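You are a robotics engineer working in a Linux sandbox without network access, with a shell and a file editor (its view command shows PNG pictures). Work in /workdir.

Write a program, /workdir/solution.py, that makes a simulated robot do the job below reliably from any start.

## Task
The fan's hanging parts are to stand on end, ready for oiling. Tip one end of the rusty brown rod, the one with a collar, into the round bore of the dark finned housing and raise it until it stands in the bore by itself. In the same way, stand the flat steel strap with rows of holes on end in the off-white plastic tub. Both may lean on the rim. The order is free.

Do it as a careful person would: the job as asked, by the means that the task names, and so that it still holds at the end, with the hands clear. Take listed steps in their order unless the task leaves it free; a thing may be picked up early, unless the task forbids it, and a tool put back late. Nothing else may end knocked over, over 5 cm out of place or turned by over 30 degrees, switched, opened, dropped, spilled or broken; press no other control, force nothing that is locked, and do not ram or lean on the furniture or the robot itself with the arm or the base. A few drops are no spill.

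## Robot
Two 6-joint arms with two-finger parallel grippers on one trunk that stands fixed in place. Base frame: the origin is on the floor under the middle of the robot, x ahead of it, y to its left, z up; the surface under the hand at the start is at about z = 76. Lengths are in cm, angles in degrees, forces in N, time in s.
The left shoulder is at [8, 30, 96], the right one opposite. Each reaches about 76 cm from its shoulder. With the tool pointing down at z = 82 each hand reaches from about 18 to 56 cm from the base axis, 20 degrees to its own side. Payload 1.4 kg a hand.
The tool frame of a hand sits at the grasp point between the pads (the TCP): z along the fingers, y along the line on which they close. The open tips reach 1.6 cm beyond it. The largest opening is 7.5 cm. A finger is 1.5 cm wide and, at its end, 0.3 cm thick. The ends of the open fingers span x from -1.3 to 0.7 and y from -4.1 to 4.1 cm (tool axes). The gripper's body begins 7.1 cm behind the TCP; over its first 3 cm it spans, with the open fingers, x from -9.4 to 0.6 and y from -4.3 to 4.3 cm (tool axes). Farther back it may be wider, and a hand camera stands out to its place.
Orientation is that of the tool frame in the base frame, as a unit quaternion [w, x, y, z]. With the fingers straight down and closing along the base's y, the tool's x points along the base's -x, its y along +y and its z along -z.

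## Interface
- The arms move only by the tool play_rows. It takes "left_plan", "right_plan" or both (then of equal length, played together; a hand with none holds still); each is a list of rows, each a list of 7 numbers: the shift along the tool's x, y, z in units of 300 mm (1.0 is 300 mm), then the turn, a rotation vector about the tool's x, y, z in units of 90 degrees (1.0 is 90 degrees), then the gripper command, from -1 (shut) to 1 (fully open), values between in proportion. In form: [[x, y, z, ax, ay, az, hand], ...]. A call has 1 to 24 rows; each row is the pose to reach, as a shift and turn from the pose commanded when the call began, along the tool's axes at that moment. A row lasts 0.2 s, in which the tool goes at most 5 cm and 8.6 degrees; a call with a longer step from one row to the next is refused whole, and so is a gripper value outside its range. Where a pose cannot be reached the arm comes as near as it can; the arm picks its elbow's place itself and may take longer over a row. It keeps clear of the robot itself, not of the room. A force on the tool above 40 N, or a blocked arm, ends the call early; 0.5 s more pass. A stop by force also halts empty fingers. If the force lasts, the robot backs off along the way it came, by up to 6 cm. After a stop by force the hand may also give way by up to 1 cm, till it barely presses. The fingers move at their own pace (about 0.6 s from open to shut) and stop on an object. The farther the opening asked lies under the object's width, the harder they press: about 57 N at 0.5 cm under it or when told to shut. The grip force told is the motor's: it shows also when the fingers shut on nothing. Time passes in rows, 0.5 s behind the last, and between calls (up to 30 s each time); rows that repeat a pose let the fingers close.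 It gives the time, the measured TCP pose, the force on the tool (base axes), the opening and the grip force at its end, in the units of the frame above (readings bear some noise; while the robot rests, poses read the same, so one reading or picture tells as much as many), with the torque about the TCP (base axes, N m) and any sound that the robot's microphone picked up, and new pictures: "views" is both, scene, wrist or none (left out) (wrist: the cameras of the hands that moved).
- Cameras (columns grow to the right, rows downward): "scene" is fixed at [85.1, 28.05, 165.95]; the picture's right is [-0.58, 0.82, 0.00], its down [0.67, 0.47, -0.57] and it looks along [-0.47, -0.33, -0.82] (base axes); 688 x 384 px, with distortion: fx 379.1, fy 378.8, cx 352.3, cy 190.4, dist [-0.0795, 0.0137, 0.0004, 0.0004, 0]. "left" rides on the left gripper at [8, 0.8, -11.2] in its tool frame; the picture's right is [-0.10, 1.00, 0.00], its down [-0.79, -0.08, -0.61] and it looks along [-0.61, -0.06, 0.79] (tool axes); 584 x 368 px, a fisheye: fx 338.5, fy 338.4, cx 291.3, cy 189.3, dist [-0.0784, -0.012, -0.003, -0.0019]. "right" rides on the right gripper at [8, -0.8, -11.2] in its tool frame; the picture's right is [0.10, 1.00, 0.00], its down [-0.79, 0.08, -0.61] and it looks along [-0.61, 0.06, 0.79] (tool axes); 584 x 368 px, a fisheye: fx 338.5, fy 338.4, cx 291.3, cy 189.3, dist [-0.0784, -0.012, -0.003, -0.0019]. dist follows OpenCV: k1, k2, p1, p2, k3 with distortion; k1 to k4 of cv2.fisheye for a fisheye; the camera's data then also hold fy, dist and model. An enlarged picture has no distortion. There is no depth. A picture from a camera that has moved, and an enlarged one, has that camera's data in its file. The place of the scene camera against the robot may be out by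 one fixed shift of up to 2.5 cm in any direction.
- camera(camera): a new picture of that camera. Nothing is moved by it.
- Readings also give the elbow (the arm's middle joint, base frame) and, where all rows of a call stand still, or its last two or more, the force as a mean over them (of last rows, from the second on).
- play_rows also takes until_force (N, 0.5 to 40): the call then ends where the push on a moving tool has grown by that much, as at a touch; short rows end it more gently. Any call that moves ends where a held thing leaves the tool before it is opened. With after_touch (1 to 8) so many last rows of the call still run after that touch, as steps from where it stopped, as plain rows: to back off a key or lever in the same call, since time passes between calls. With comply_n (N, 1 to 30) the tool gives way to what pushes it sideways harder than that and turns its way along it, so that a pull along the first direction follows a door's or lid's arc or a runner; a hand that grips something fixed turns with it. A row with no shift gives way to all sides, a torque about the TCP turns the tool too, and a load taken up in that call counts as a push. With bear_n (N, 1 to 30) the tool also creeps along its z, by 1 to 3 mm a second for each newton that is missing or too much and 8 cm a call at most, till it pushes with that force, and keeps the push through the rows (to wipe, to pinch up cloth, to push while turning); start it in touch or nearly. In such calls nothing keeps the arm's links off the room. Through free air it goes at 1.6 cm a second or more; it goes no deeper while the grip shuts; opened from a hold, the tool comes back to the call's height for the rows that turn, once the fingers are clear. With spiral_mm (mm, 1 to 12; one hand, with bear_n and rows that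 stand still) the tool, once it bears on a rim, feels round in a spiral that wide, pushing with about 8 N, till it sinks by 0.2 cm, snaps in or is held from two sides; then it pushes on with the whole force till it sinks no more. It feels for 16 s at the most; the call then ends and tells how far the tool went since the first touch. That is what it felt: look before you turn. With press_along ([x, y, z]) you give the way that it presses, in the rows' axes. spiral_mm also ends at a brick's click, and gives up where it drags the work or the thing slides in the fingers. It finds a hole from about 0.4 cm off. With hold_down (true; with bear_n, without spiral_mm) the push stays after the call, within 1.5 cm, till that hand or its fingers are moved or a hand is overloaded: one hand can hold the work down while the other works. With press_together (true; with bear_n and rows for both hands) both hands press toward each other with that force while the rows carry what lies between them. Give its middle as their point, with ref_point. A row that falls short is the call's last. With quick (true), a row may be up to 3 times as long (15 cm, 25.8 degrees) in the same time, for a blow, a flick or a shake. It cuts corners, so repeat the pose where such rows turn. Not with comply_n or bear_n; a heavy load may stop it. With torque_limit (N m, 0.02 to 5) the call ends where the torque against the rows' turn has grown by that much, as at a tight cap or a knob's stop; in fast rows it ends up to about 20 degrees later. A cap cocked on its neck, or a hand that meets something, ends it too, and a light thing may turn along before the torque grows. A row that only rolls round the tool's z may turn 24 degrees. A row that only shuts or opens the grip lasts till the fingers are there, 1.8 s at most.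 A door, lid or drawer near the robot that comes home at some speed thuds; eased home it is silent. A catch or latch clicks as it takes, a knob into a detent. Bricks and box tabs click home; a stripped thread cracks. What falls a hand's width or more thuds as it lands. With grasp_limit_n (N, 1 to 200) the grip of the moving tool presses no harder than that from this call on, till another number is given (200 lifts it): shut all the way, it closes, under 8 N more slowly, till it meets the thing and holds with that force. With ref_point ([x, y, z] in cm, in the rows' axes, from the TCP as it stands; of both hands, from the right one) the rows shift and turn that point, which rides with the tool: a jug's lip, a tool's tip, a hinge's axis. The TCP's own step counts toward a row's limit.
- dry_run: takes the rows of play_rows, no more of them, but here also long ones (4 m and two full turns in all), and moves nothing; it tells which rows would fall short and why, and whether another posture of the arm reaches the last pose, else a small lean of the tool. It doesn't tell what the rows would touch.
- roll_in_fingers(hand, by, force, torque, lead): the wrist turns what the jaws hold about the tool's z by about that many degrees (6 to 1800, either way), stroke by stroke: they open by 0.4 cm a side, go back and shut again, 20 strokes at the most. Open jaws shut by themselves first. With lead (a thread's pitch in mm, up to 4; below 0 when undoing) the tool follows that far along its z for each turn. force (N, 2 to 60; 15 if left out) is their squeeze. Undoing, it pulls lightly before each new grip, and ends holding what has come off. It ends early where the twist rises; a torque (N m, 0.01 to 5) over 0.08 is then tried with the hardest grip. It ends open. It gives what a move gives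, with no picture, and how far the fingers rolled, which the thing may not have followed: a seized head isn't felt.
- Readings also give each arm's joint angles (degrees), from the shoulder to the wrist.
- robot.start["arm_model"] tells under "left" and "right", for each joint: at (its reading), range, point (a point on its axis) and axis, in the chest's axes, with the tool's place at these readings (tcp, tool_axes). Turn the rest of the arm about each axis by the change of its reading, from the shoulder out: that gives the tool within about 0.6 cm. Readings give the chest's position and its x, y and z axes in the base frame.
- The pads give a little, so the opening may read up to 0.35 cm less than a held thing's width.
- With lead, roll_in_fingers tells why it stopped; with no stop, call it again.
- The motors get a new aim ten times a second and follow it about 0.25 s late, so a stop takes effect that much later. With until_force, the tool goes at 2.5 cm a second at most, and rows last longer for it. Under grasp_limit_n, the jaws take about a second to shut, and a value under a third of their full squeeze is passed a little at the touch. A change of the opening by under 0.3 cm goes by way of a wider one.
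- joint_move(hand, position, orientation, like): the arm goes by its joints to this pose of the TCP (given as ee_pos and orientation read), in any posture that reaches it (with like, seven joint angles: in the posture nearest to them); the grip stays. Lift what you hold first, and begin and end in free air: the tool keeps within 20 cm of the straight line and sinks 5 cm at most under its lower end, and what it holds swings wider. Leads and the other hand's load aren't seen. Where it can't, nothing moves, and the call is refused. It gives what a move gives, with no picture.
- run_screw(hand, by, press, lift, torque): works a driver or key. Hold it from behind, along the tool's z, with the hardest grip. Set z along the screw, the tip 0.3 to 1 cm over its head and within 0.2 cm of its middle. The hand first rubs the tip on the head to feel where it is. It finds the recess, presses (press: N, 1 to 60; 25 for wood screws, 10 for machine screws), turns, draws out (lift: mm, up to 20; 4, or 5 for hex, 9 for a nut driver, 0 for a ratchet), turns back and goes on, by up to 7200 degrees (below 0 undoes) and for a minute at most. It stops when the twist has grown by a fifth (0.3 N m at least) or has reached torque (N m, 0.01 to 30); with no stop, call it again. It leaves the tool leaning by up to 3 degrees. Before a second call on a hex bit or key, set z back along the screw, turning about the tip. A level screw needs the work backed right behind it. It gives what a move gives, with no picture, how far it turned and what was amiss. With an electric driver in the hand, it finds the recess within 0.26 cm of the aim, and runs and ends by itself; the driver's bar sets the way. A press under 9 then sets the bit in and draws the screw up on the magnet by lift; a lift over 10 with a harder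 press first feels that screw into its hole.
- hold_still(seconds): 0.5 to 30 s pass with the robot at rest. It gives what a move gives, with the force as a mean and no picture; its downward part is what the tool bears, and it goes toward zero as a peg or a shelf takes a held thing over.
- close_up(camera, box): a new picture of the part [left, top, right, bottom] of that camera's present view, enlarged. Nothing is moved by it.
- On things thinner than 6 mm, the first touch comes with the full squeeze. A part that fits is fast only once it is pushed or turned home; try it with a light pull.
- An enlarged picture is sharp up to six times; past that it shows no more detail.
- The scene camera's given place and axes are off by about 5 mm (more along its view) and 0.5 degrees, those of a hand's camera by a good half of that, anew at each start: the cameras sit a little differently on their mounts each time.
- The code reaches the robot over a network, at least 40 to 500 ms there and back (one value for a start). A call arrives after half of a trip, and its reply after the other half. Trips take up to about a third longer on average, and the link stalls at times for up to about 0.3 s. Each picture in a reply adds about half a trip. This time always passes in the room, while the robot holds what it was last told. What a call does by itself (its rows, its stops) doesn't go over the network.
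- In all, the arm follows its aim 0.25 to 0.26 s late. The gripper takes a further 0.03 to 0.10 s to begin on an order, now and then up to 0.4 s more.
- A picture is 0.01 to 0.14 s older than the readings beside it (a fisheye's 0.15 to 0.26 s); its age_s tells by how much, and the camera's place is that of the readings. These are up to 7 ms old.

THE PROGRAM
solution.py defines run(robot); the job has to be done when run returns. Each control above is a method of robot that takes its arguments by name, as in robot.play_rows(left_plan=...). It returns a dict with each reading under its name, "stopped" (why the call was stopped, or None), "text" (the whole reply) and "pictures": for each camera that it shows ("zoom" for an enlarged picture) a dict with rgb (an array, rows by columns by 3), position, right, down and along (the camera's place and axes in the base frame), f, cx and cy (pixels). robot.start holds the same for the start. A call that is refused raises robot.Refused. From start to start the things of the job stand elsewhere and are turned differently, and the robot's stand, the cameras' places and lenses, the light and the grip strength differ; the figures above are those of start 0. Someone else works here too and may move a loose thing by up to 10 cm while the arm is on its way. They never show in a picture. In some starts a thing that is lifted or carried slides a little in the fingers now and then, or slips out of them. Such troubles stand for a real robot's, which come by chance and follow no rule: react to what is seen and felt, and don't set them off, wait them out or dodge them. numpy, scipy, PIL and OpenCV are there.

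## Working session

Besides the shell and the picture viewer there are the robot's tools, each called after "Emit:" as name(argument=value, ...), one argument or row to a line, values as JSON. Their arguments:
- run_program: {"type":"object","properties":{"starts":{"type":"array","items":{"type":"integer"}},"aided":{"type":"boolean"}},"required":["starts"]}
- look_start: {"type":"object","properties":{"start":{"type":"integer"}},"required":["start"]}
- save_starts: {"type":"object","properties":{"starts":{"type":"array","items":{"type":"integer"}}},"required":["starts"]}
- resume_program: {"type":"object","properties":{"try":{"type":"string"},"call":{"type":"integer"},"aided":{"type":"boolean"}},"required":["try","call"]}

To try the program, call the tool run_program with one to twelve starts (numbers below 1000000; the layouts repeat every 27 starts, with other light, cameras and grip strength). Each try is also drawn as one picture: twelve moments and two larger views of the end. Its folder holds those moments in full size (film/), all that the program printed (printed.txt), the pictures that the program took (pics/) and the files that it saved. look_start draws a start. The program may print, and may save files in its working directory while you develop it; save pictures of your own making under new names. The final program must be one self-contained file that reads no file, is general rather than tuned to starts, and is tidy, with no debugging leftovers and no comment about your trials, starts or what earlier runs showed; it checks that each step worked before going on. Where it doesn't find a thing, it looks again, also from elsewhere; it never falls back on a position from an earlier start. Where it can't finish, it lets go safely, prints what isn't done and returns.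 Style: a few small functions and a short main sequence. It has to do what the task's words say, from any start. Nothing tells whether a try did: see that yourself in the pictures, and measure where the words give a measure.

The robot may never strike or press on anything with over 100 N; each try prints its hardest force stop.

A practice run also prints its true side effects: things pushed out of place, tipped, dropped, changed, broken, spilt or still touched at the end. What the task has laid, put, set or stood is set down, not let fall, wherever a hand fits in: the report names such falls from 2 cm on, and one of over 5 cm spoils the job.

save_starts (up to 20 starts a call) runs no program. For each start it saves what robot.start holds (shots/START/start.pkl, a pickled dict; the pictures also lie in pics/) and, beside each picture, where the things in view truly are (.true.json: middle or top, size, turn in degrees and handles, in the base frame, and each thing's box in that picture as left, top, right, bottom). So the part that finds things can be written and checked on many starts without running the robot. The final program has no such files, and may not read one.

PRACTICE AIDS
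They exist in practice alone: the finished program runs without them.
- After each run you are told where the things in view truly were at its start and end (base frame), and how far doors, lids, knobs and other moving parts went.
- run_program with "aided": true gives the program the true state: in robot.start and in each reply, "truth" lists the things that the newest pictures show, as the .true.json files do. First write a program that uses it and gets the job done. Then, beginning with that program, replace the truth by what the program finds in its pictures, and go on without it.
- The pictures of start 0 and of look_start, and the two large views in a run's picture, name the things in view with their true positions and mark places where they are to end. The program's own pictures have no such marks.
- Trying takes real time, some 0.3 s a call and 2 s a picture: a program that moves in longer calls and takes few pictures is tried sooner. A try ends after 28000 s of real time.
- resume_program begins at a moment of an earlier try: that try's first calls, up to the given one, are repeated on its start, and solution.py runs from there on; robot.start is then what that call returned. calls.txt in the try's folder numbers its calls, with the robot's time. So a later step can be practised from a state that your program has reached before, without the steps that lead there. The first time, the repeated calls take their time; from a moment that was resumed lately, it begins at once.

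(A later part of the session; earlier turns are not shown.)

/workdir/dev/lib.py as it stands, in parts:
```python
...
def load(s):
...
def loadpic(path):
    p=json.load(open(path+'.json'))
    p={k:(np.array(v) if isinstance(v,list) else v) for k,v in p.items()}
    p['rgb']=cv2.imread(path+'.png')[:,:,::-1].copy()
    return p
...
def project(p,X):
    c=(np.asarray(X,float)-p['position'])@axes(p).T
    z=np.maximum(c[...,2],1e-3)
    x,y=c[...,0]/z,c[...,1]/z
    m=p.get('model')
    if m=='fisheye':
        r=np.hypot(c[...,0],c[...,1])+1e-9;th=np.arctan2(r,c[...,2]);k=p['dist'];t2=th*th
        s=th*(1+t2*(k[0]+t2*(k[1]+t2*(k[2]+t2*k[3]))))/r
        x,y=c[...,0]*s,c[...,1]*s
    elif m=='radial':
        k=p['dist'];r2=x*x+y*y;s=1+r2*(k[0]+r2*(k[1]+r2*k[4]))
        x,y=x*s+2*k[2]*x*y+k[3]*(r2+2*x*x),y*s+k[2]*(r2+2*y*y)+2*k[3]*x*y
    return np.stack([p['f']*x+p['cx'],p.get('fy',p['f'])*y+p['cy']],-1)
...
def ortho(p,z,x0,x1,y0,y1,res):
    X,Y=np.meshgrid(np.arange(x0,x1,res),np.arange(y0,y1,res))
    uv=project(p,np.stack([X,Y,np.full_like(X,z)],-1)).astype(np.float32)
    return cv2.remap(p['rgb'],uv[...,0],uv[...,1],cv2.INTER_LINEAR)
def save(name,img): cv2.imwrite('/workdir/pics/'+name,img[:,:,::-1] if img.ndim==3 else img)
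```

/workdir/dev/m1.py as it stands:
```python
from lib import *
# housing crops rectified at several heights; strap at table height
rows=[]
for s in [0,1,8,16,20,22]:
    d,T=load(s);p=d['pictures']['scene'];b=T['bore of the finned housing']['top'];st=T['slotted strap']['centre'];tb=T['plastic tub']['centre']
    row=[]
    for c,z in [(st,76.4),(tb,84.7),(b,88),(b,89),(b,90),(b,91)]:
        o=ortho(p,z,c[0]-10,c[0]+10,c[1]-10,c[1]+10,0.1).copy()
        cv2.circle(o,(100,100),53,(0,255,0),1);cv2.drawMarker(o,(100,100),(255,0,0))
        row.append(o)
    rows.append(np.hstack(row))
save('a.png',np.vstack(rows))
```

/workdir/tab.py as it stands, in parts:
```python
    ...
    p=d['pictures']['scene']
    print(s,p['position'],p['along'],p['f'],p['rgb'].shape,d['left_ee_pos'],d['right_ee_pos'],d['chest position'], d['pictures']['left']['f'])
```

View /workdir/pics/a.png

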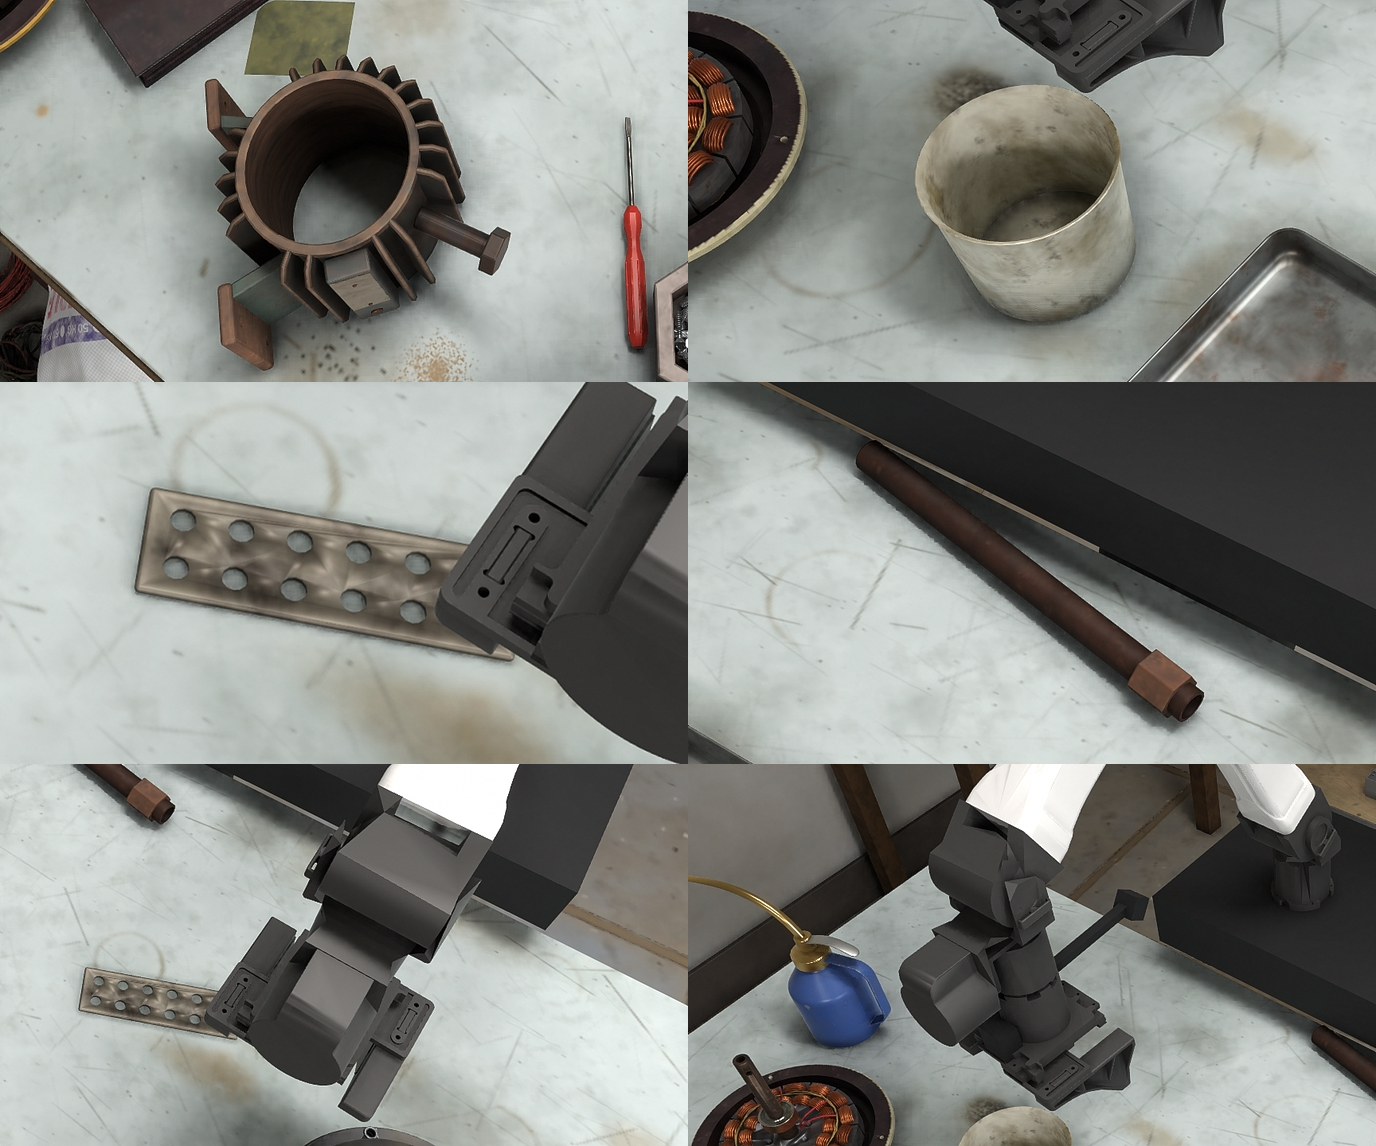

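```bash
cd /workdir/dev && sed -i 's/X,Y=np.meshgrid(np.arange(x0,x1,res),np.arange(y0,y1,res))/X,Y=np.meshgrid(x0+res*np.arange(round((x1-x0)\/res)),y0+res*np.arange(round((y1-y0)\/res)))/' lib.py && python3 m1.py && cp ../pics/a.png ../pics/m1.png
```

```text
(no output)
```

View /workdir/pics/m1.png

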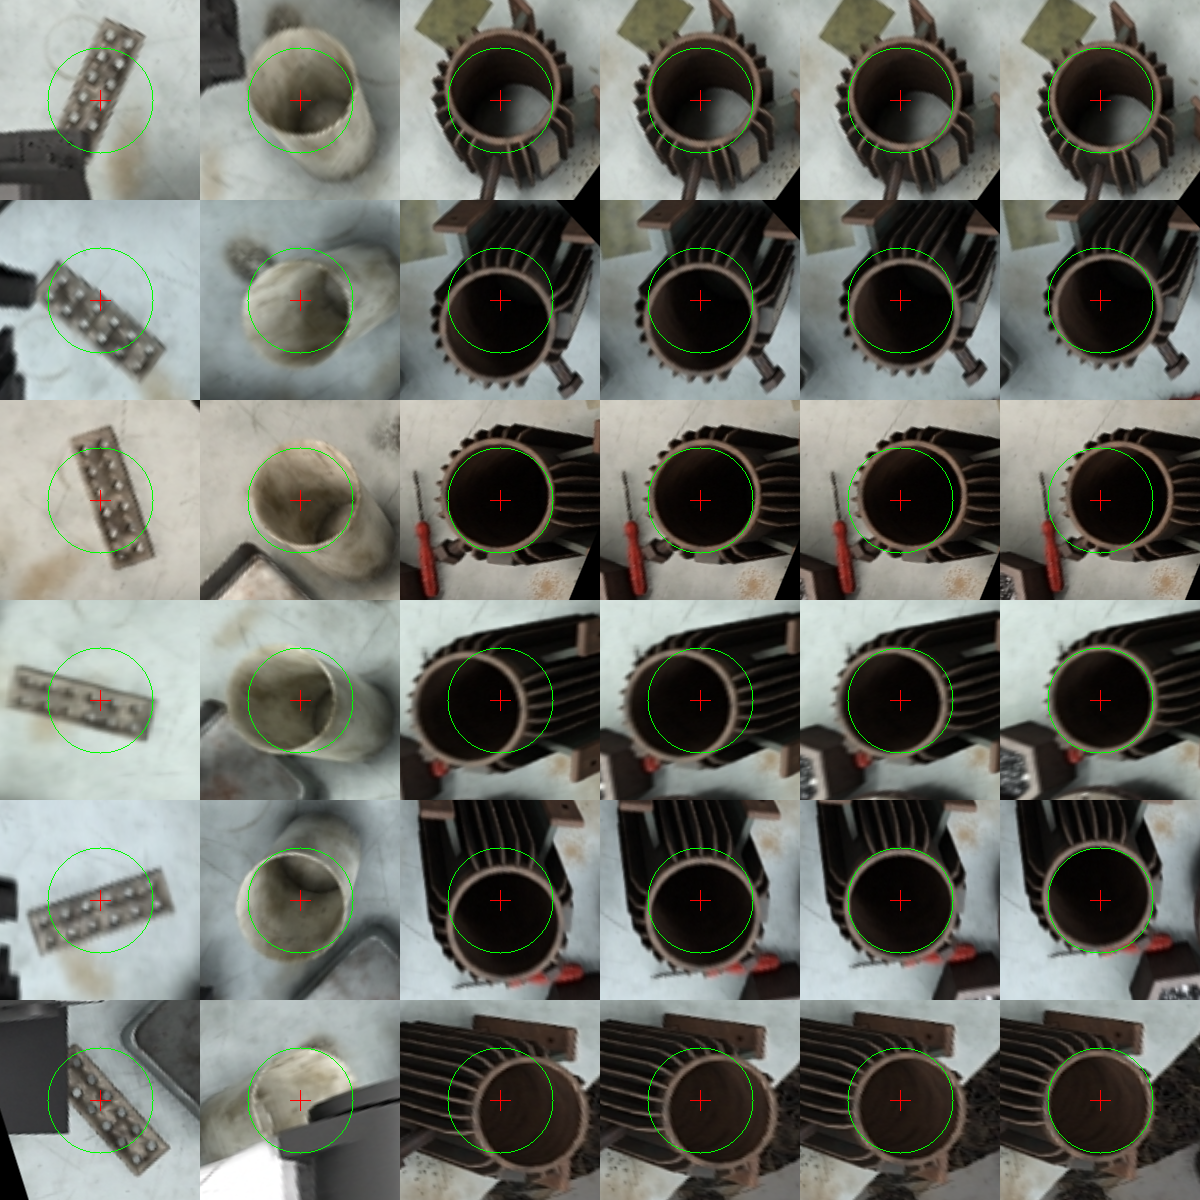

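```bash
cd /workdir/dev && cat > m2.py <<'E'
from lib import *
rows=[];row=[]
for s in range(40):
    d,T=load(s);st=T['slotted strap'];c=np.array(st['centre']);a=np.radians(st['yaw'])
    u=np.array([-np.sin(a),np.cos(a),0]);v=np.array([np.cos(a),np.sin(a),0])
    C=np.array([c+7*i*u+2.2*j*v for i,j in[(1,1),(1,-1),(-1,-1),(-1,1)]]);C[:,2]=76.4
    for h in ['left','right']:
        p=d['pictures'][h];uv=project(p,C)
        if uv.min()>5 and uv[:,0].max()<580 and uv[:,1].max()<260:
            o=ortho(p,76.4,c[0]-12,c[0]+12,c[1]-12,c[1]+12,0.1).copy()
            cv2.polylines(o,[np.round((C[:,:2]-c[:2]+12)*10).astype(np.int32)],True,(0,255,0))
            cv2.putText(o,f'{s}{h[0]}',(3,15),0,.5,(255,0,0))
            row.append(o)
while len(row)%6: row.append(row[0]*0)
save('m2.png',np.vstack([np.hstack(row[i:i+6]) for i in range(0,len(row),6)]))
E
python3 m2.py
```

```text
(no output)
```

View /workdir/pics/m2.png

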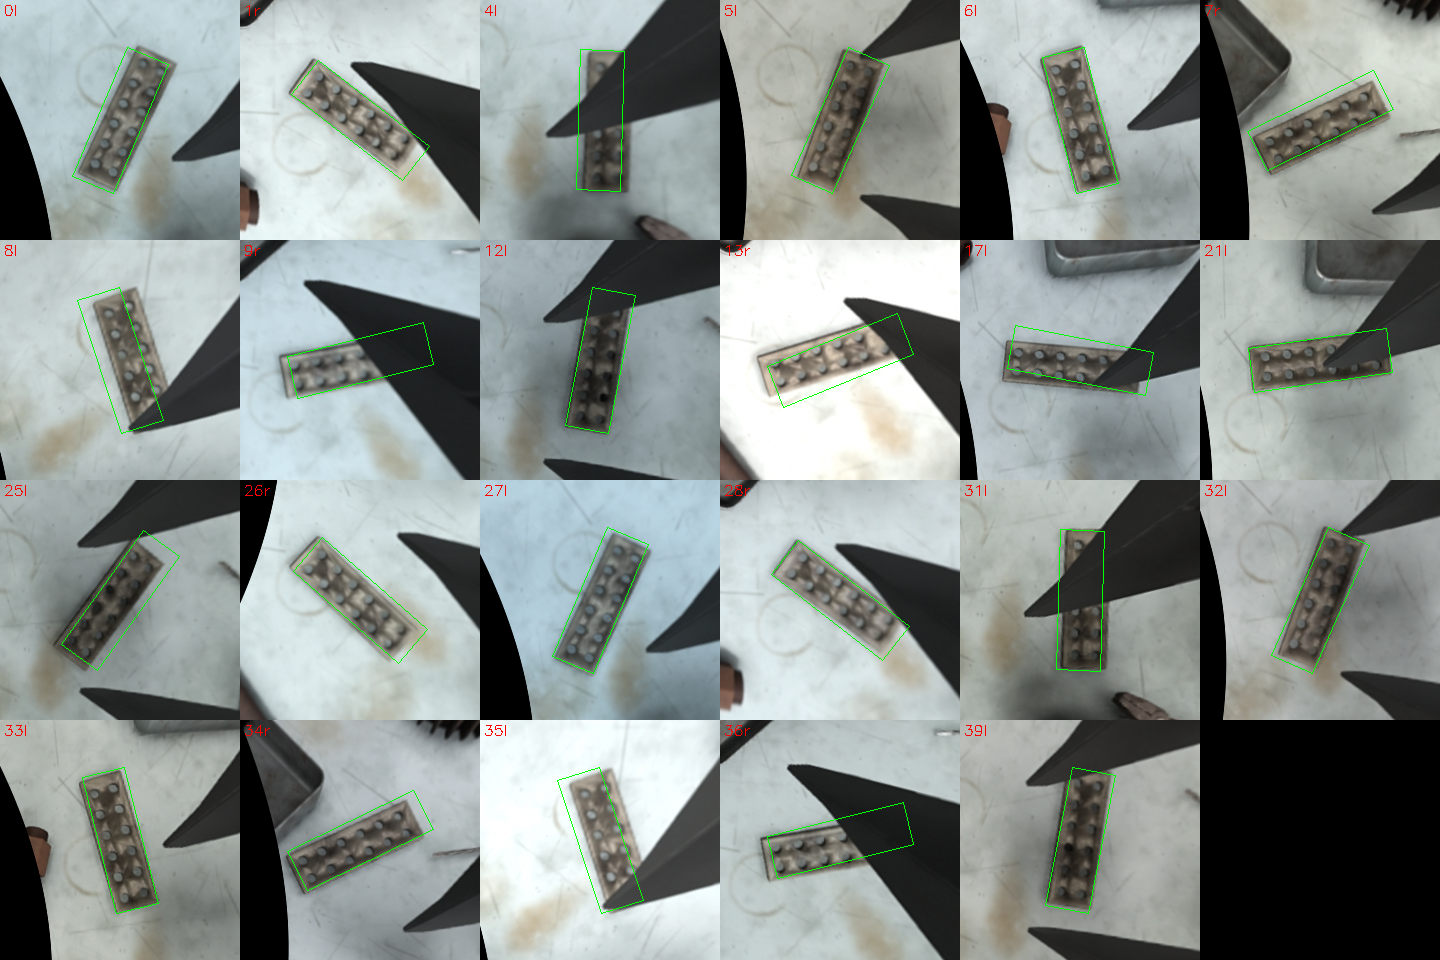

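```bash
cd /workdir/dev && cat > kin.py <<'E'
import numpy as np
from scipy.spatial.transform import Rotation as Rot
SIDE={'left':1,'right':-1}
UPPER,FORE,LINK,KINK=26.4,25.2,7.4,13.77
WRIST=np.array([-4.37,0,-16.64])
DOWN=np.diag([-1.,1,-1])
LOW=np.array([-140,-88,13.8,-88,-88,-118.]);HIGH=np.array([140,118,175,88,88,118.])
def rot(axis,deg):
    a=np.radians(np.asarray(deg,float));c,s=np.cos(a),np.sin(a)
    i,j,k=[(0,1,2),(1,2,0),(2,0,1)]['xyz'.index(axis)]
    R=np.zeros(a.shape+(3,3));R[...,i,i]=1;R[...,j,j]=c;R[...,k,k]=c;R[...,j,k]=-s;R[...,k,j]=s
    return R
def base(hand): return np.array([6.,30.*SIDE[hand],96.])
def fk(hand,q,links=False):
    q=np.asarray(q,float);Y=rot('z',q[...,0])
    def along(a): return (Y@rot('y',a))[...,2]
    sh=base(hand)+2*Y[...,0];el=sh+UPPER*along(q[...,1]);p5=el+FORE*along(q[...,1]+q[...,2]-KINK)
    pitch=q[...,1]+q[...,2]+q[...,3];w=p5+LINK*along(pitch)
    R=Y@rot('y',pitch-180)@rot('x',q[...,4])@rot('z',q[...,5])@DOWN
    p=w-R@WRIST
    return (p,R,sh,el,p5,w) if links else (p,R)
def ik(hand,p,R):
    w=p+R@WRIST-base(hand);yaw=np.degrees(np.arctan2(w[...,1],w[...,0]))
    M=rot('z',-yaw)@R@DOWN
    side=np.degrees(np.arcsin(np.clip(-M[...,1,2],-1,1)))
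    pitch=(np.degrees(np.arctan2(M[...,0,2],M[...,2,2]))+200)%360-20
    roll=np.degrees(np.arctan2(M[...,1,0],M[...,1,1]))
    r=np.hypot(w[...,0],w[...,1])-2-LINK*np.sin(np.radians(pitch));h=w[...,2]-LINK*np.cos(np.radians(pitch))
    d=np.hypot(r,h);c=(d*d-UPPER**2-FORE**2)/(2*UPPER*FORE)
    bend=np.arccos(np.clip(c,-1,1))
    sh=np.degrees(np.arctan2(r,h)-np.arctan2(FORE*np.sin(bend),UPPER+FORE*np.cos(bend)))
    el=np.degrees(bend)+KINK
    q=np.stack([yaw,sh,el,pitch-sh-el,side,roll],-1)
    return q,UPPER+FORE-d
def margin(q): return np.minimum(q-LOW,HIGH-q).min(-1)
def read_q(hand,r):
    j=r[hand+'_joint angles'];s=SIDE[hand]
    return np.array([-s*j[0],j[1],j[3],j[4],s*(j[5]-90),s*j[6]])
def read_pose(hand,r):
    return np.array(r[hand+'_ee_pos'],float),Rot.from_quat(r[hand+'_orientation'],scalar_first=True).as_matrix()
def turn(Ra,Rb): return Rot.from_matrix(Ra.T@Rb).as_rotvec(degrees=True)
class Arm:
    def __init__(s,robot,hand):
        s.robot,s.hand=robot,hand;s.r=robot.start;s.p,s.R=read_pose(hand,s.r);s.grip=1.
    def pose(s): return read_pose(s.hand,s.r)
    def q(s): return read_q(s.hand,s.r)
    def width(s): return s.r[s.hand+'_gripper_width']
    def play(s,poses,**kw):
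        for i in range(0,len(poses),24):
            part=poses[i:i+24]
            rows=[[*map(float,s.R.T@(p-s.p)/30),*map(float,turn(s.R,R)/90),float(s.grip)] for p,R in part]
            k=dict(kw)
            if i+24<len(poses): k.pop('views',None)
            s.r=s.robot.play_rows(**{s.hand+'_plan':rows},**k)
            if s.r['stopped']:
                s.p,s.R=s.pose();return s.r['stopped']
            s.p,s.R=part[-1]
    def line(s,p,R=None,step=3.,ang=6.,hold=0,**kw):
        R=s.R if R is None else R;p=np.asarray(p,float);v=turn(s.R,R)
        n=max(1,int(np.ceil(max(np.linalg.norm(p-s.p)/step,np.linalg.norm(v)/ang))))
        poses=[(s.p+(p-s.p)*t,s.R@Rot.from_rotvec(v*t,degrees=True).as_matrix()) for t in np.arange(1,n+1)/n]
        return s.play(poses+poses[-1:]*hold,**kw)
    def joints(s,q1,step=3.5,ang=7.,**kw):
        q0=ik(s.hand,s.p,s.R)[0];n=1
        while True:
            P,Rs=fk(s.hand,q0+(q1-q0)*np.linspace(0,1,n+1)[:,None])
            if max(np.linalg.norm(P[i+1]-P[i])/step for i in range(n))<1 and max(np.linalg.norm(turn(Rs[i],Rs[i+1]))/ang for i in range(n))<1: break
            n+=1
        return s.play(list(zip(P[1:],Rs[1:])),**kw)
    def goto(s,p,R,**kw):
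        q,spare=ik(s.hand,np.asarray(p,float),R)
        assert spare>0 and margin(q)>0,(q,spare)
        return s.joints(q,**kw)
    def set_grip(s,w,n=4,**kw):
        s.grip=2*w/7.5-1
        return s.play([(s.p,s.R)]*n,**kw)
    def report(s,tag=''):
        p,R=s.pose()
        print(tag,f"t={s.r['t']} cmd",s.p.round(2),'err',(p-s.p).round(2),'rot',(s.R@turn(s.R,R)).round(1),'q',s.q().round(0),'F',s.r[s.hand+'_contact_force'],'M',s.r[s.hand+'_moment'],'w',s.width(),s.r[s.hand+'_grasp_force'],s.r['stopped'] or '')
def tool(yaw=0,pitch=0,side=0,roll=0):
    """pitch>0 tilts fingers outward"""
    return rot('z',yaw)@rot('y',-pitch)@rot('x',side)@rot('z',roll)@DOWN
E
cat > t1.py <<'E'
from kin import *;from lib import load
for s in [0,1,2]:
    d,T=load(s)
    for h in SIDE:
        q=read_q(h,d);p,R=fk(h,q);p0,R0=read_pose(h,d)
        print(q,(p-p0).round(2),turn(R,R0).round(2),(ik(h,p0,R0)[0]-q).round(2))
q=np.random.uniform(LOW*.5+20,HIGH*.6,(5,6));print(np.abs(ik('left',*fk('left',q))[0]-q).max(1))
E
python3 t1.py
cat > ../solution.py <<'E'
import sys; sys.path.insert(0,'/workdir/dev')
from kin import *
from lib import project
def run(robot):
    L=Arm(robot,'left');Rr=Arm(robot,'right');cam=robot.start['pictures']['scene']
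    def zoom(c,half=70):
        u,v=project(cam,np.array(c,float));b=[int(u-half*1.8),int(v-half),int(u+half*1.8),int(v+half)]
        b=[max(0,b[0]),max(0,b[1]),min(688,b[2]),min(384,b[3])]
        robot.close_up(camera='scene',box=b)
    Rr.goto([35,-40,100],tool(-15,15));Rr.report()
    L.line([39.7,30,97]);L.report()
    for p,R,w in [([45,5,100],tool(-30,20,0,90),7.5),([55,0,100],tool(-30,90,0,90),7.5),([55,0,100],tool(-30,90,0,0),7.5),([55,0,100],tool(-30,90,0,0),2.4),([55,0,100],tool(-30,90,0,-90),2.4)]:
        L.grip=2*w/7.5-1
        L.goto(p,R,views='wrist');L.report();L.set_grip(w,3);L.report()
        print('   fk err',(fk('left',L.q())[0]-L.pose()[0]).round(2),turn(fk('left',L.q())[1],L.pose()[1]).round(1), 'POSE',L.r['left_ee_pos'],L.r['left_orientation'])
        zoom(L.p+L.R@np.array([-2,0,-9.]),75)
    for p,R in [([76,2,105],tool(-22,100)),([77,2,105],tool(-22,100)),([60,10,105],tool(-22,60))]:
        L.goto(p,R,views='wrist');L.report();print(ik('left',L.p,L.R))
E
```

```text
[-0.3 26.8 93.2 59.9  0.5 -0.2] [ 0.02  0.01 -0.01] [-0.07 -0.01 -0.04] [-0.05 -0.06  0.08 -0.03  0.07  0.09]
[-0.3 26.8 93.3 59.8 -0.3  0.3] [-0.01  0.03 -0.02] [ 0.04 -0.02 -0.  ] [-0.03  0.   -0.05  0.03 -0.04  0.03]
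[-0.3 26.6 92.8 61.2  0.4 -0.2] [ 0.01  0.01 -0.02] [ 0.06 -0.03 -0.04] [ 0.02 -0.05  0.03 -0.01 -0.06  0.02]
[ 0.1 26.9 93.3 60.1 -0.4  0.3] [ 0.01 -0.   -0.  ] [-0.06  0.04 -0.06] [-0.02  0.02 -0.02  0.05  0.06  0.07]
[ 0.2 26.5 92.3 62.1  0.  -0.3] [ 0.   -0.01  0.01] [0.11 0.02 0.02] [ 0.06  0.02 -0.   -0.01 -0.11 -0.08]
[ 0.3 26.8 93.2 59.7 -0.4  0.3] [ 0.03 -0.    0.01] [ 0.06 -0.04  0.03] [ 0.03 -0.09  0.15 -0.1  -0.06 -0.05]
[1.70530257e-13 2.13162821e-14 3.19744231e-14 4.26325641e-14
 2.13162821e-14]
```

Emit:
run_program(
  starts=[2],
  aided=true,
)

```text
start 2: the program ran to its end; ended at 32 s after 20 calls; force stops 0; side effects: none; picture: runs/004_start2/film.png
truly, at the start (base frame, cm): short rusty down-rod middle [22.9, -7.8, 77.5], turned -129.0 degrees; bore of the finned housing top [77.0, 1.5, 75.9], turned 90.0 degrees; slotted strap middle [52.0, 17.7, 76.2], turned -42.0 degrees; plastic tub middle [52.6, -31.5, 80.3], turned 109.0 degrees; grey fan top cover middle [50.8, 42.2, 83.3], turned 130.0 degrees; grey fan stator middle [50.8, 42.2, 85.3], turned 130.0 degrees; grey fan bottom cover middle [50.8, 42.2, 79.4], turned 130.0 degrees; notebook middle [54.0, 45.9, 76.8], turned 50.0 degrees; parts tray middle [50.0, -10.0, 77.2], turned 90.0 degrees; combination pliers middle [60.1, 36.4, 76.7], turned -144.0 degrees; combination pliers handle middle [62.0, 35.7, 76.7], turned to 0.0 degrees (shut 0.0, open 32.0); hexagonal pot middle [69.3, 26.5, 78.0], turned 96.0 degrees; short screwdriver middle [67.4, 35.2, 77.0], turned -128.0 degrees; rewound fan stator middle [60.0, -55.0, 83.7], turned 160.0 degrees; pin punch middle [66.0, 45.0, 76.4], turned -137.0 degrees; rewound fan bottom cover middle [60.0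, -55.0, 77.8], turned 160.0 degrees
truly, at the end (base frame, cm): short rusty down-rod middle [22.9, -7.8, 77.5], turned -129.0 degrees; bore of the finned housing top [77.0, 1.5, 75.9], turned 90.0 degrees; slotted strap middle [52.0, 17.7, 76.2], turned -42.0 degrees; plastic tub middle [52.6, -31.5, 80.3], turned 109.0 degrees; finned motor housing middle [79.2, 1.5, 82.7], turned 90.0 degrees; thin screwdriver middle [67.1, 17.6, 76.6], turned -143.0 degrees; oil can middle [45.5, -69.0, 85.3], turned 110.0 degrees; hexagonal pot middle [69.3, 26.5, 78.0], turned 96.0 degrees; rewound fan stator middle [60.0, -55.0, 83.7], turned 160.0 degrees; parts tray middle [50.0, -10.0, 77.2], turned 90.0 degrees; rewound fan bottom cover middle [60.0, -55.0, 77.8], turned 160.0 degrees; slot insulating paper middle [70.0, -11.2, 76.0]; combination pliers handle middle [62.0, 35.7, 76.7], turned to 0.0 degrees (shut 0.0, open 32.0); old fan top cover middle [85.3, 26.8, 81.7], turned 90.0 degrees; combination pliers middle [60.1, 36.4, 76.7], turned -144.0 degrees; old fan stator middle [85.3, 26.8, 83.7], turned 90.0 degrees
truly, parts that move: combination pliers handle turns from 0 (shut) to 32 (open) degrees: 0 at the start, 0 to 0 on the way, 0 at the end
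6.  32. 117. -60.  -4.  90.] F [0.2, 0.4, 2.3] M [0.11, 0.07, -0.06] w 7.52 0.0 
 t=11.7 cmd [ 55.   0. 100.] err [ 0.06 -0.14  0.53] rot [-0.  -0.4  0.1] q [-26.  32. 117. -60.  -4.  90.] F [0.9, -1.5, 2.1] M [0.08, 0.02, 0.01] w 7.52 0.0 
   fk err [0.01 0.02 0.06] [-0.  0.  0.] POSE [55.06, -0.14, 100.53] [-0.356, 0.352, -0.611, 0.614]
 t=15.3 cmd [ 55.   0. 100.] err [ 0.01  0.13 -0.9 ] rot [ 0.2  0.9 -0.3] q [-32.  26. 116. -52.   2.   0.] F [1.2, -0.5, -2.8] M [-0.06, -0.01, -0.03] w 7.52 0.2 
 t=16.6 cmd [ 55.   0. 100.] err [ 0.01  0.12 -0.89] rot [ 0.1  0.9 -0.3] q [-32.  26. 116. -52.   2.   0.] F [0.8, 0.8, -1.9] M [-0.02, -0.04, -0.06] w 7.52 0.0 
   fk err [-0.03 -0.01 -0.03] [ 0.  -0.1 -0. ] POSE [55.01, 0.12, 99.11] [0.677, 0.184, 0.688, -0.186]
 t=18.0 cmd [ 55.   0. 100.] err [ 0.02  0.16 -0.94] rot [0.4 0.9 0.2] q [-32.  26. 116. -52.   2.   0.] F [-0.1, 0.8, -2.4] M [-0.02, -0.03, 0.0] w 2.43 0.0 
 t=19.4 cmd [ 55.   0. 100.] err [ 0.02  0.16 -0.92] rot [0.5 0.9 0.1] q [-32.  26. 116. -52.   2.   0.] F [0.0, 0.4, -3.0] M [-0.03, -0.02, -0.03] w 2.43 0.1 
   fk err [-0.02 -0.02  0.09] [-0.1  0.1  0.1] POSE [55.02, 0.16, 99.08] [0.677, 0.184, 0.689, -0.181]
 t=23.0 cmd [ 55.  -0. 100.] err [0.18 0.06 0.51] rot [-0.5 -0.  -0.2] q [-38.  32. 117. -59.   8. -90.] F [0.7, -0.3, 2.7] M [0.04, 0.15, 0.03] w 2.43 0.0 
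 t=24.4 cmd [ 55.  -0. 100.] err [0.14 0.01 0.47] rot [-0.5 -0.  -0.2] q [-38.  32. 117. -59.   8. -90.] F [-0.5, 0.3, 1.5] M [0.06, 0.09, -0.05] w 2.43 0.0 
   fk err [-0.05 -0.    0.05] [-0.  0. -0.] POSE [55.14, 0.01, 100.47] [0.616, 0.61, 0.354, 0.351]
 t=28.2 cmd [ 76.   2. 105.] err [-0.18 -0.05  0.82] rot [ 0.3 -0.6  0.1] q [-22.  64.  45. -29.  -0.  -1.] F [-3.4, 0.1, 0.9] M [0.07, 0.02, 0.08] w 2.43 0.1 
(array([-2.17429503e+01,  6.46279247e+01,  4.41120480e+01, -2.87400714e+01,
       -2.53144485e-01,  4.46364976e-02]), np.float64(1.7973231610044493))
 t=29.1 cmd [ 77.   2. 105.] err [-0.08 -0.1   0.04] rot [0.4 0.2 0.2] q [-22.  69.  35. -24.  -0.  -0.] F [-9.1, 2.2, -0.6] M [0.07, 0.02, 0.06] w 2.43 0.1 
(array([-21.38427755,  69.26362603,  35.00288958, -24.26708141,
        -0.60636789,   0.10692307]), np.float64(0.8827805400220328))
 t=31.5 cmd [ 60.  10. 105.] err [ 0.14 -0.25 -0.88] rot [0.3 0.3 0. ] q [-20.  27.  75.  18.  -2.  -1.] F [4.4, -1.9, -1.1] M [0.02, -0.13, 0.01] w 2.43 0.0 
(array([-19.87129661,  26.51552241,  74.56292373,  18.93868369,
        -1.84340514,  -1.06471911]), np.float64(7.088540912191164))
```

```bash
cd /workdir/dev && grep POSE ../runs/004_start2/printed.txt | cut -d'P' -f2; ls ../runs/004_start2/pics | grep png | tr '\n' ' '; cat > m3.py <<'E'
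from lib import *;from kin import *
import re,glob
L=[l for l in open('../runs/004_start2/printed.txt') if 'POSE' in l]
Z=sorted(glob.glob('../runs/004_start2/pics/*_zoom.png'))
out=[]
for l,z in zip(L,Z):
    a,b=re.findall(r'\[[^\]]*\]',l.split('POSE')[1]);p=np.array(eval(a));R=Rot.from_quat(eval(b),scalar_first=True).as_matrix()
    pic=loadpic(z[:-4]);view=R.T@(p-pic['position']);view/=np.linalg.norm(view)
    k=0 if abs(view[0])>abs(view[1]) else 1
    g=np.arange(-15,15,.06);zz=np.arange(-28,4,.06);A,B=np.meshgrid(g,zz)
    P=np.stack([np.full_like(A,-4.4),A,B],-1) if k==0 else np.stack([A,0*A,B],-1)
    uv=project(pic,p+P@R.T).astype(np.float32);o=cv2.remap(pic['rgb'],uv[...,0],uv[...,1],cv2.INTER_LINEAR)
    o=(255*(o/255)**.6).astype(np.uint8)
    for t in range(-15,15,5): cv2.line(o,(int((t+15)/.06),0),(int((t+15)/.06),600),(255,0,0) if t==0 else (0,200,0))
    for t in range(-25,4,5): cv2.line(o,(0,int((t+28)/.06)),(600,int((t+28)/.06)),(255,0,0) if t==0 else (0,200,0))
    cv2.putText(o,f"{'yx'[k]} view {view.round(2)}",(3,15),0,.5,(255,0,255));out.append(o)
out.append(out[0]*0)
save('m3.png',np.vstack([np.hstack(out[:3]),np.hstack(out[3:6])]))
E
python3 m3.py
```

```text
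OSE [44.73, 5.28, 99.47] [0.083, -0.491, 0.855, -0.142]
OSE [55.06, -0.14, 100.53] [-0.356, 0.352, -0.611, 0.614]
OSE [55.01, 0.12, 99.11] [0.677, 0.184, 0.688, -0.186]
OSE [55.02, 0.16, 99.08] [0.677, 0.184, 0.689, -0.181]
OSE [55.14, 0.01, 100.47] [0.616, 0.61, 0.354, 0.351]
000_left.png 000_right.png 000_scene.png 003_left.png 006_zoom.png 007_left.png 010_zoom.png 011_left.png 013_zoom.png 015_left.png 017_zoom.png 018_left.png 021_zoom.png 022_left.png 024_left.png 025_left.png 
```

View /workdir/pics/m3.png

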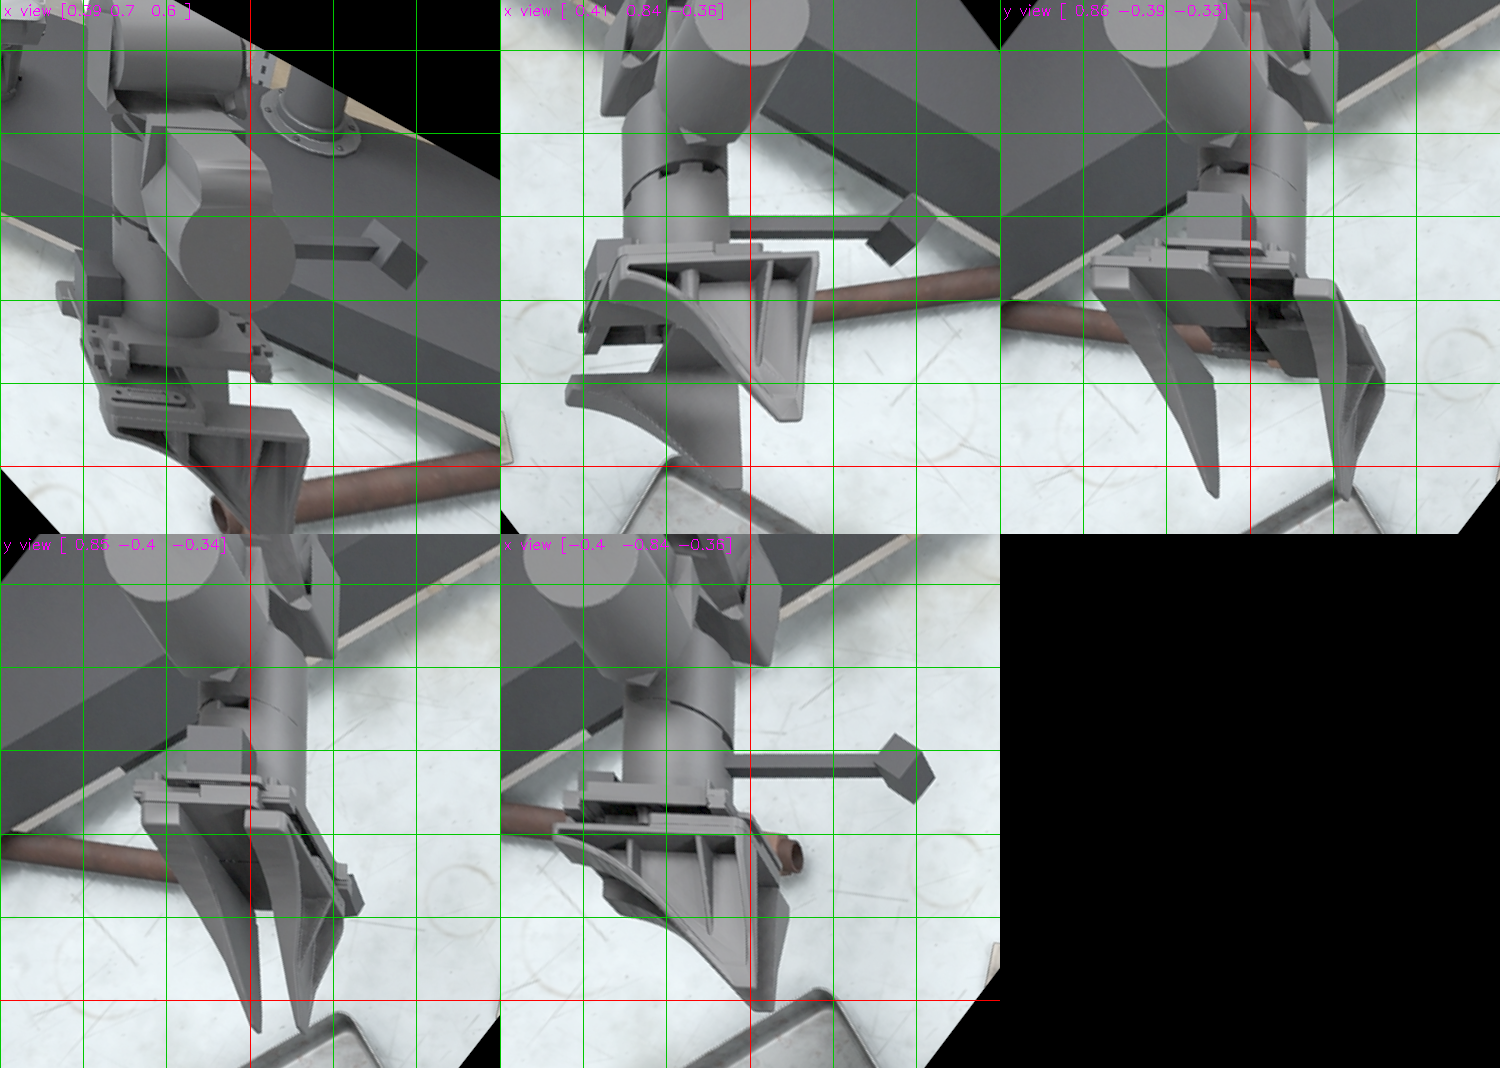

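```bash
cd /workdir
cat > solution.py <<'E'
import sys,pickle; sys.path.insert(0,'/workdir/dev')
from kin import *
def run(robot):
    A={h:Arm(robot,h) for h in SIDE};D={'tiles':[],'views':[],'start':robot.start}
    for h,a in A.items(): a.line(a.p+[0,0,9]);a.goto([12,SIDE[h]*58,108],tool(SIDE[h]*78,30))
    D['scene']=robot.camera(camera='scene')
    for i in range(3):
        for j in range(3):
            r=robot.close_up(camera='scene',box=[i*224,j*125,i*224+240,j*125+134]);D['tiles'].append(r['pictures']['zoom'])
    rng=np.random.default_rng(1)
    for h,a in A.items():
        n=0
        a.goto([40,SIDE[h]*30,104],tool(0,30))
        while n<16:
            p=np.array([rng.uniform(35,68),SIDE[h]*rng.uniform(-5,30),rng.uniform(100,108)]);w=p-base(h)
            R=tool(np.degrees(np.arctan2(w[1],w[0])),rng.uniform(0,40),rng.uniform(-25,25),rng.uniform(-90,90))
            q,sp=ik(h,p,R)
            if sp<1 or margin(q)<5: continue
            n+=1;a.goto(p,R);r=robot.camera(camera=h);D['views'].append((h,a.r,r))
        a.goto([40,SIDE[h]*30,104],tool(0,30));a.goto([12,SIDE[h]*58,108],tool(SIDE[h]*78,30))
    pickle.dump(D,open('data.pkl','wb'))
E
```

```text
(no output)
```

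Emit:
run_program(
  starts=[0,25,17],
  aided=true,
)

```text
start 0: the program ran to its end; ended at 162 s after 84 calls; force stops 0; side effects: none; picture: runs/005_start0/film.png
truly, at the start (base frame, cm): short rusty down-rod middle [19.7, -5.8, 77.5], turned -103.0 degrees; bore of the finned housing top [77.0, 1.5, 75.9], turned 90.0 degrees; slotted strap middle [40.5, 18.0, 76.2], turned 23.0 degrees; plastic tub middle [50.7, -31.4, 80.3], turned -108.0 degrees; grey fan top cover middle [50.8, 42.2, 83.3], turned 130.0 degrees; grey fan stator middle [50.8, 42.2, 85.3], turned 130.0 degrees; grey fan bottom cover middle [50.8, 42.2, 79.4], turned 130.0 degrees; notebook middle [54.0, 45.9, 76.8], turned 50.0 degrees; combination pliers middle [60.1, 36.4, 76.7], turned -144.0 degrees; parts tray middle [50.0, -10.0, 77.2], turned 90.0 degrees; combination pliers handle middle [62.0, 35.7, 76.7], turned to 0.0 degrees (shut 0.0, open 32.0); hexagonal pot middle [69.3, 26.5, 78.0], turned 96.0 degrees; short screwdriver middle [67.4, 35.2, 77.0], turned -128.0 degrees; pin punch middle [66.0, 45.0, 76.4], turned -137.0 degrees; rewound fan stator middle [60.0, -55.0, 83.7], turned 160.0 degrees; rewound fan bottom cover middle [60.0, -55.0, 77.8], turned 160.0 degrees
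truly, at the end (base frame, cm): short rusty down-rod middle [19.7, -5.8, 77.5], turned -103.0 degrees; bore of the finned housing top [77.0, 1.5, 75.9], turned 90.0 degrees; slotted strap middle [40.5, 18.0, 76.2], turned 23.0 degrees; plastic tub middle [50.7, -31.4, 80.3], turned -108.0 degrees; oil can middle [45.5, -69.0, 85.3], turned 110.0 degrees
truly, parts that move: combination pliers handle turns from 0 (shut) to 32 (open) degrees: 0 at the start, 0 to 0 on the way, 0 at the end; tare key slides from 0 (shut) to 2 (open) mm: -0 at the start, -0 to -0 on the way, -0 at the end

start 25: the program ran to its end; ended at 121 s after 84 calls; force stops 0; side effects: none; picture: runs/005_start25/film.png
truly, at the start (base frame, cm): short rusty down-rod middle [31.4, -9.6, 77.5], turned -83.0 degrees; bore of the finned housing top [77.0, 11.5, 75.9], turned 90.0 degrees; slotted strap middle [49.4, 27.8, 76.2], turned 36.0 degrees; plastic tub middle [44.8, -22.4, 80.3], turned 153.0 degrees; grey fan top cover middle [50.8, 52.2, 83.3], turned 130.0 degrees; grey fan stator middle [50.8, 52.2, 85.3], turned 130.0 degrees; rewound fan stator middle [60.0, -45.0, 83.7], turned 160.0 degrees; grey fan bottom cover middle [50.8, 52.2, 79.4], turned 130.0 degrees; rewound fan bottom cover middle [60.0, -45.0, 77.8], turned 160.0 degrees; oil can middle [45.5, -59.0, 85.3], turned 110.0 degrees; combination pliers handle middle [62.0, 45.7, 76.7], turned to 0.0 degrees (shut 0.0, open 32.0); combination pliers middle [60.1, 46.4, 76.7], turned -144.0 degrees; notebook middle [54.0, 55.9, 76.8], turned 50.0 degrees; thin screwdriver middle [67.1, 27.6, 76.6], turned -143.0 degrees; hexagonal pot middle [69.3, 36.5, 78.0], turned 96.0 degrees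; parts tray middle [50.0, 0.0, 77.2], turned 90.0 degrees
truly, at the end (base frame, cm): short rusty down-rod middle [31.4, -9.6, 77.5], turned -83.0 degrees; slotted strap middle [49.4, 27.8, 76.2], turned 36.0 degrees; plastic tub middle [44.8, -22.4, 80.3], turned 153.0 degrees; oil can middle [45.5, -59.0, 85.3], turned 110.0 degrees
truly, parts that move: combination pliers handle turns from 0 (shut) to 32 (open) degrees: 0 at the start, 0 to 0 on the way, 0 at the end

start 17: the program ran to its end; ended at 125 s after 84 calls; force stops 0; side effects: none; picture: runs/005_start17/film.png
truly, at the start (base frame, cm): short rusty down-rod middle [25.3, -3.9, 77.5], turned -125.0 degrees; bore of the finned housing top [77.0, 11.5, 75.9], turned 90.0 degrees; slotted strap middle [44.1, 20.5, 76.2], turned -79.0 degrees; plastic tub middle [52.1, -21.5, 80.3], turned -74.0 degrees; grey fan top cover middle [50.8, 52.2, 83.3], turned 130.0 degrees; grey fan stator middle [50.8, 52.2, 85.3], turned 130.0 degrees; grey fan bottom cover middle [50.8, 52.2, 79.4], turned 130.0 degrees; rewound fan stator middle [60.0, -45.0, 83.7], turned 160.0 degrees; rewound fan bottom cover middle [60.0, -45.0, 77.8], turned 160.0 degrees; oil can middle [45.5, -59.0, 85.3], turned 110.0 degrees; combination pliers handle middle [62.0, 45.7, 76.7], turned to 0.0 degrees (shut 0.0, open 32.0); combination pliers middle [60.1, 46.4, 76.7], turned -144.0 degrees; notebook middle [54.0, 55.9, 76.8], turned 50.0 degrees; thin screwdriver middle [67.1, 27.6, 76.6], turned -143.0 degrees; hexagonal pot middle [69.3, 36.5, 78.0], turned 96.0 degrees; parts tray middle [50.0, 0.0, 77.2], turned 90.0 degrees
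truly, at the end (base frame, cm): short rusty down-rod middle [25.3, -3.9, 77.5], turned -125.0 degrees; bore of the finned housing top [77.0, 11.5, 75.9], turned 90.0 degrees; slotted strap middle [44.1, 20.5, 76.2], turned -79.0 degrees; plastic tub middle [52.1, -21.5, 80.3], turned -74.0 degrees; oil can middle [45.5, -59.0, 85.3], turned 110.0 degrees
truly, parts that move: combination pliers handle turns from 0 (shut) to 32 (open) degrees: 0 at the start, 0 to 0 on the way, 0 at the end
```

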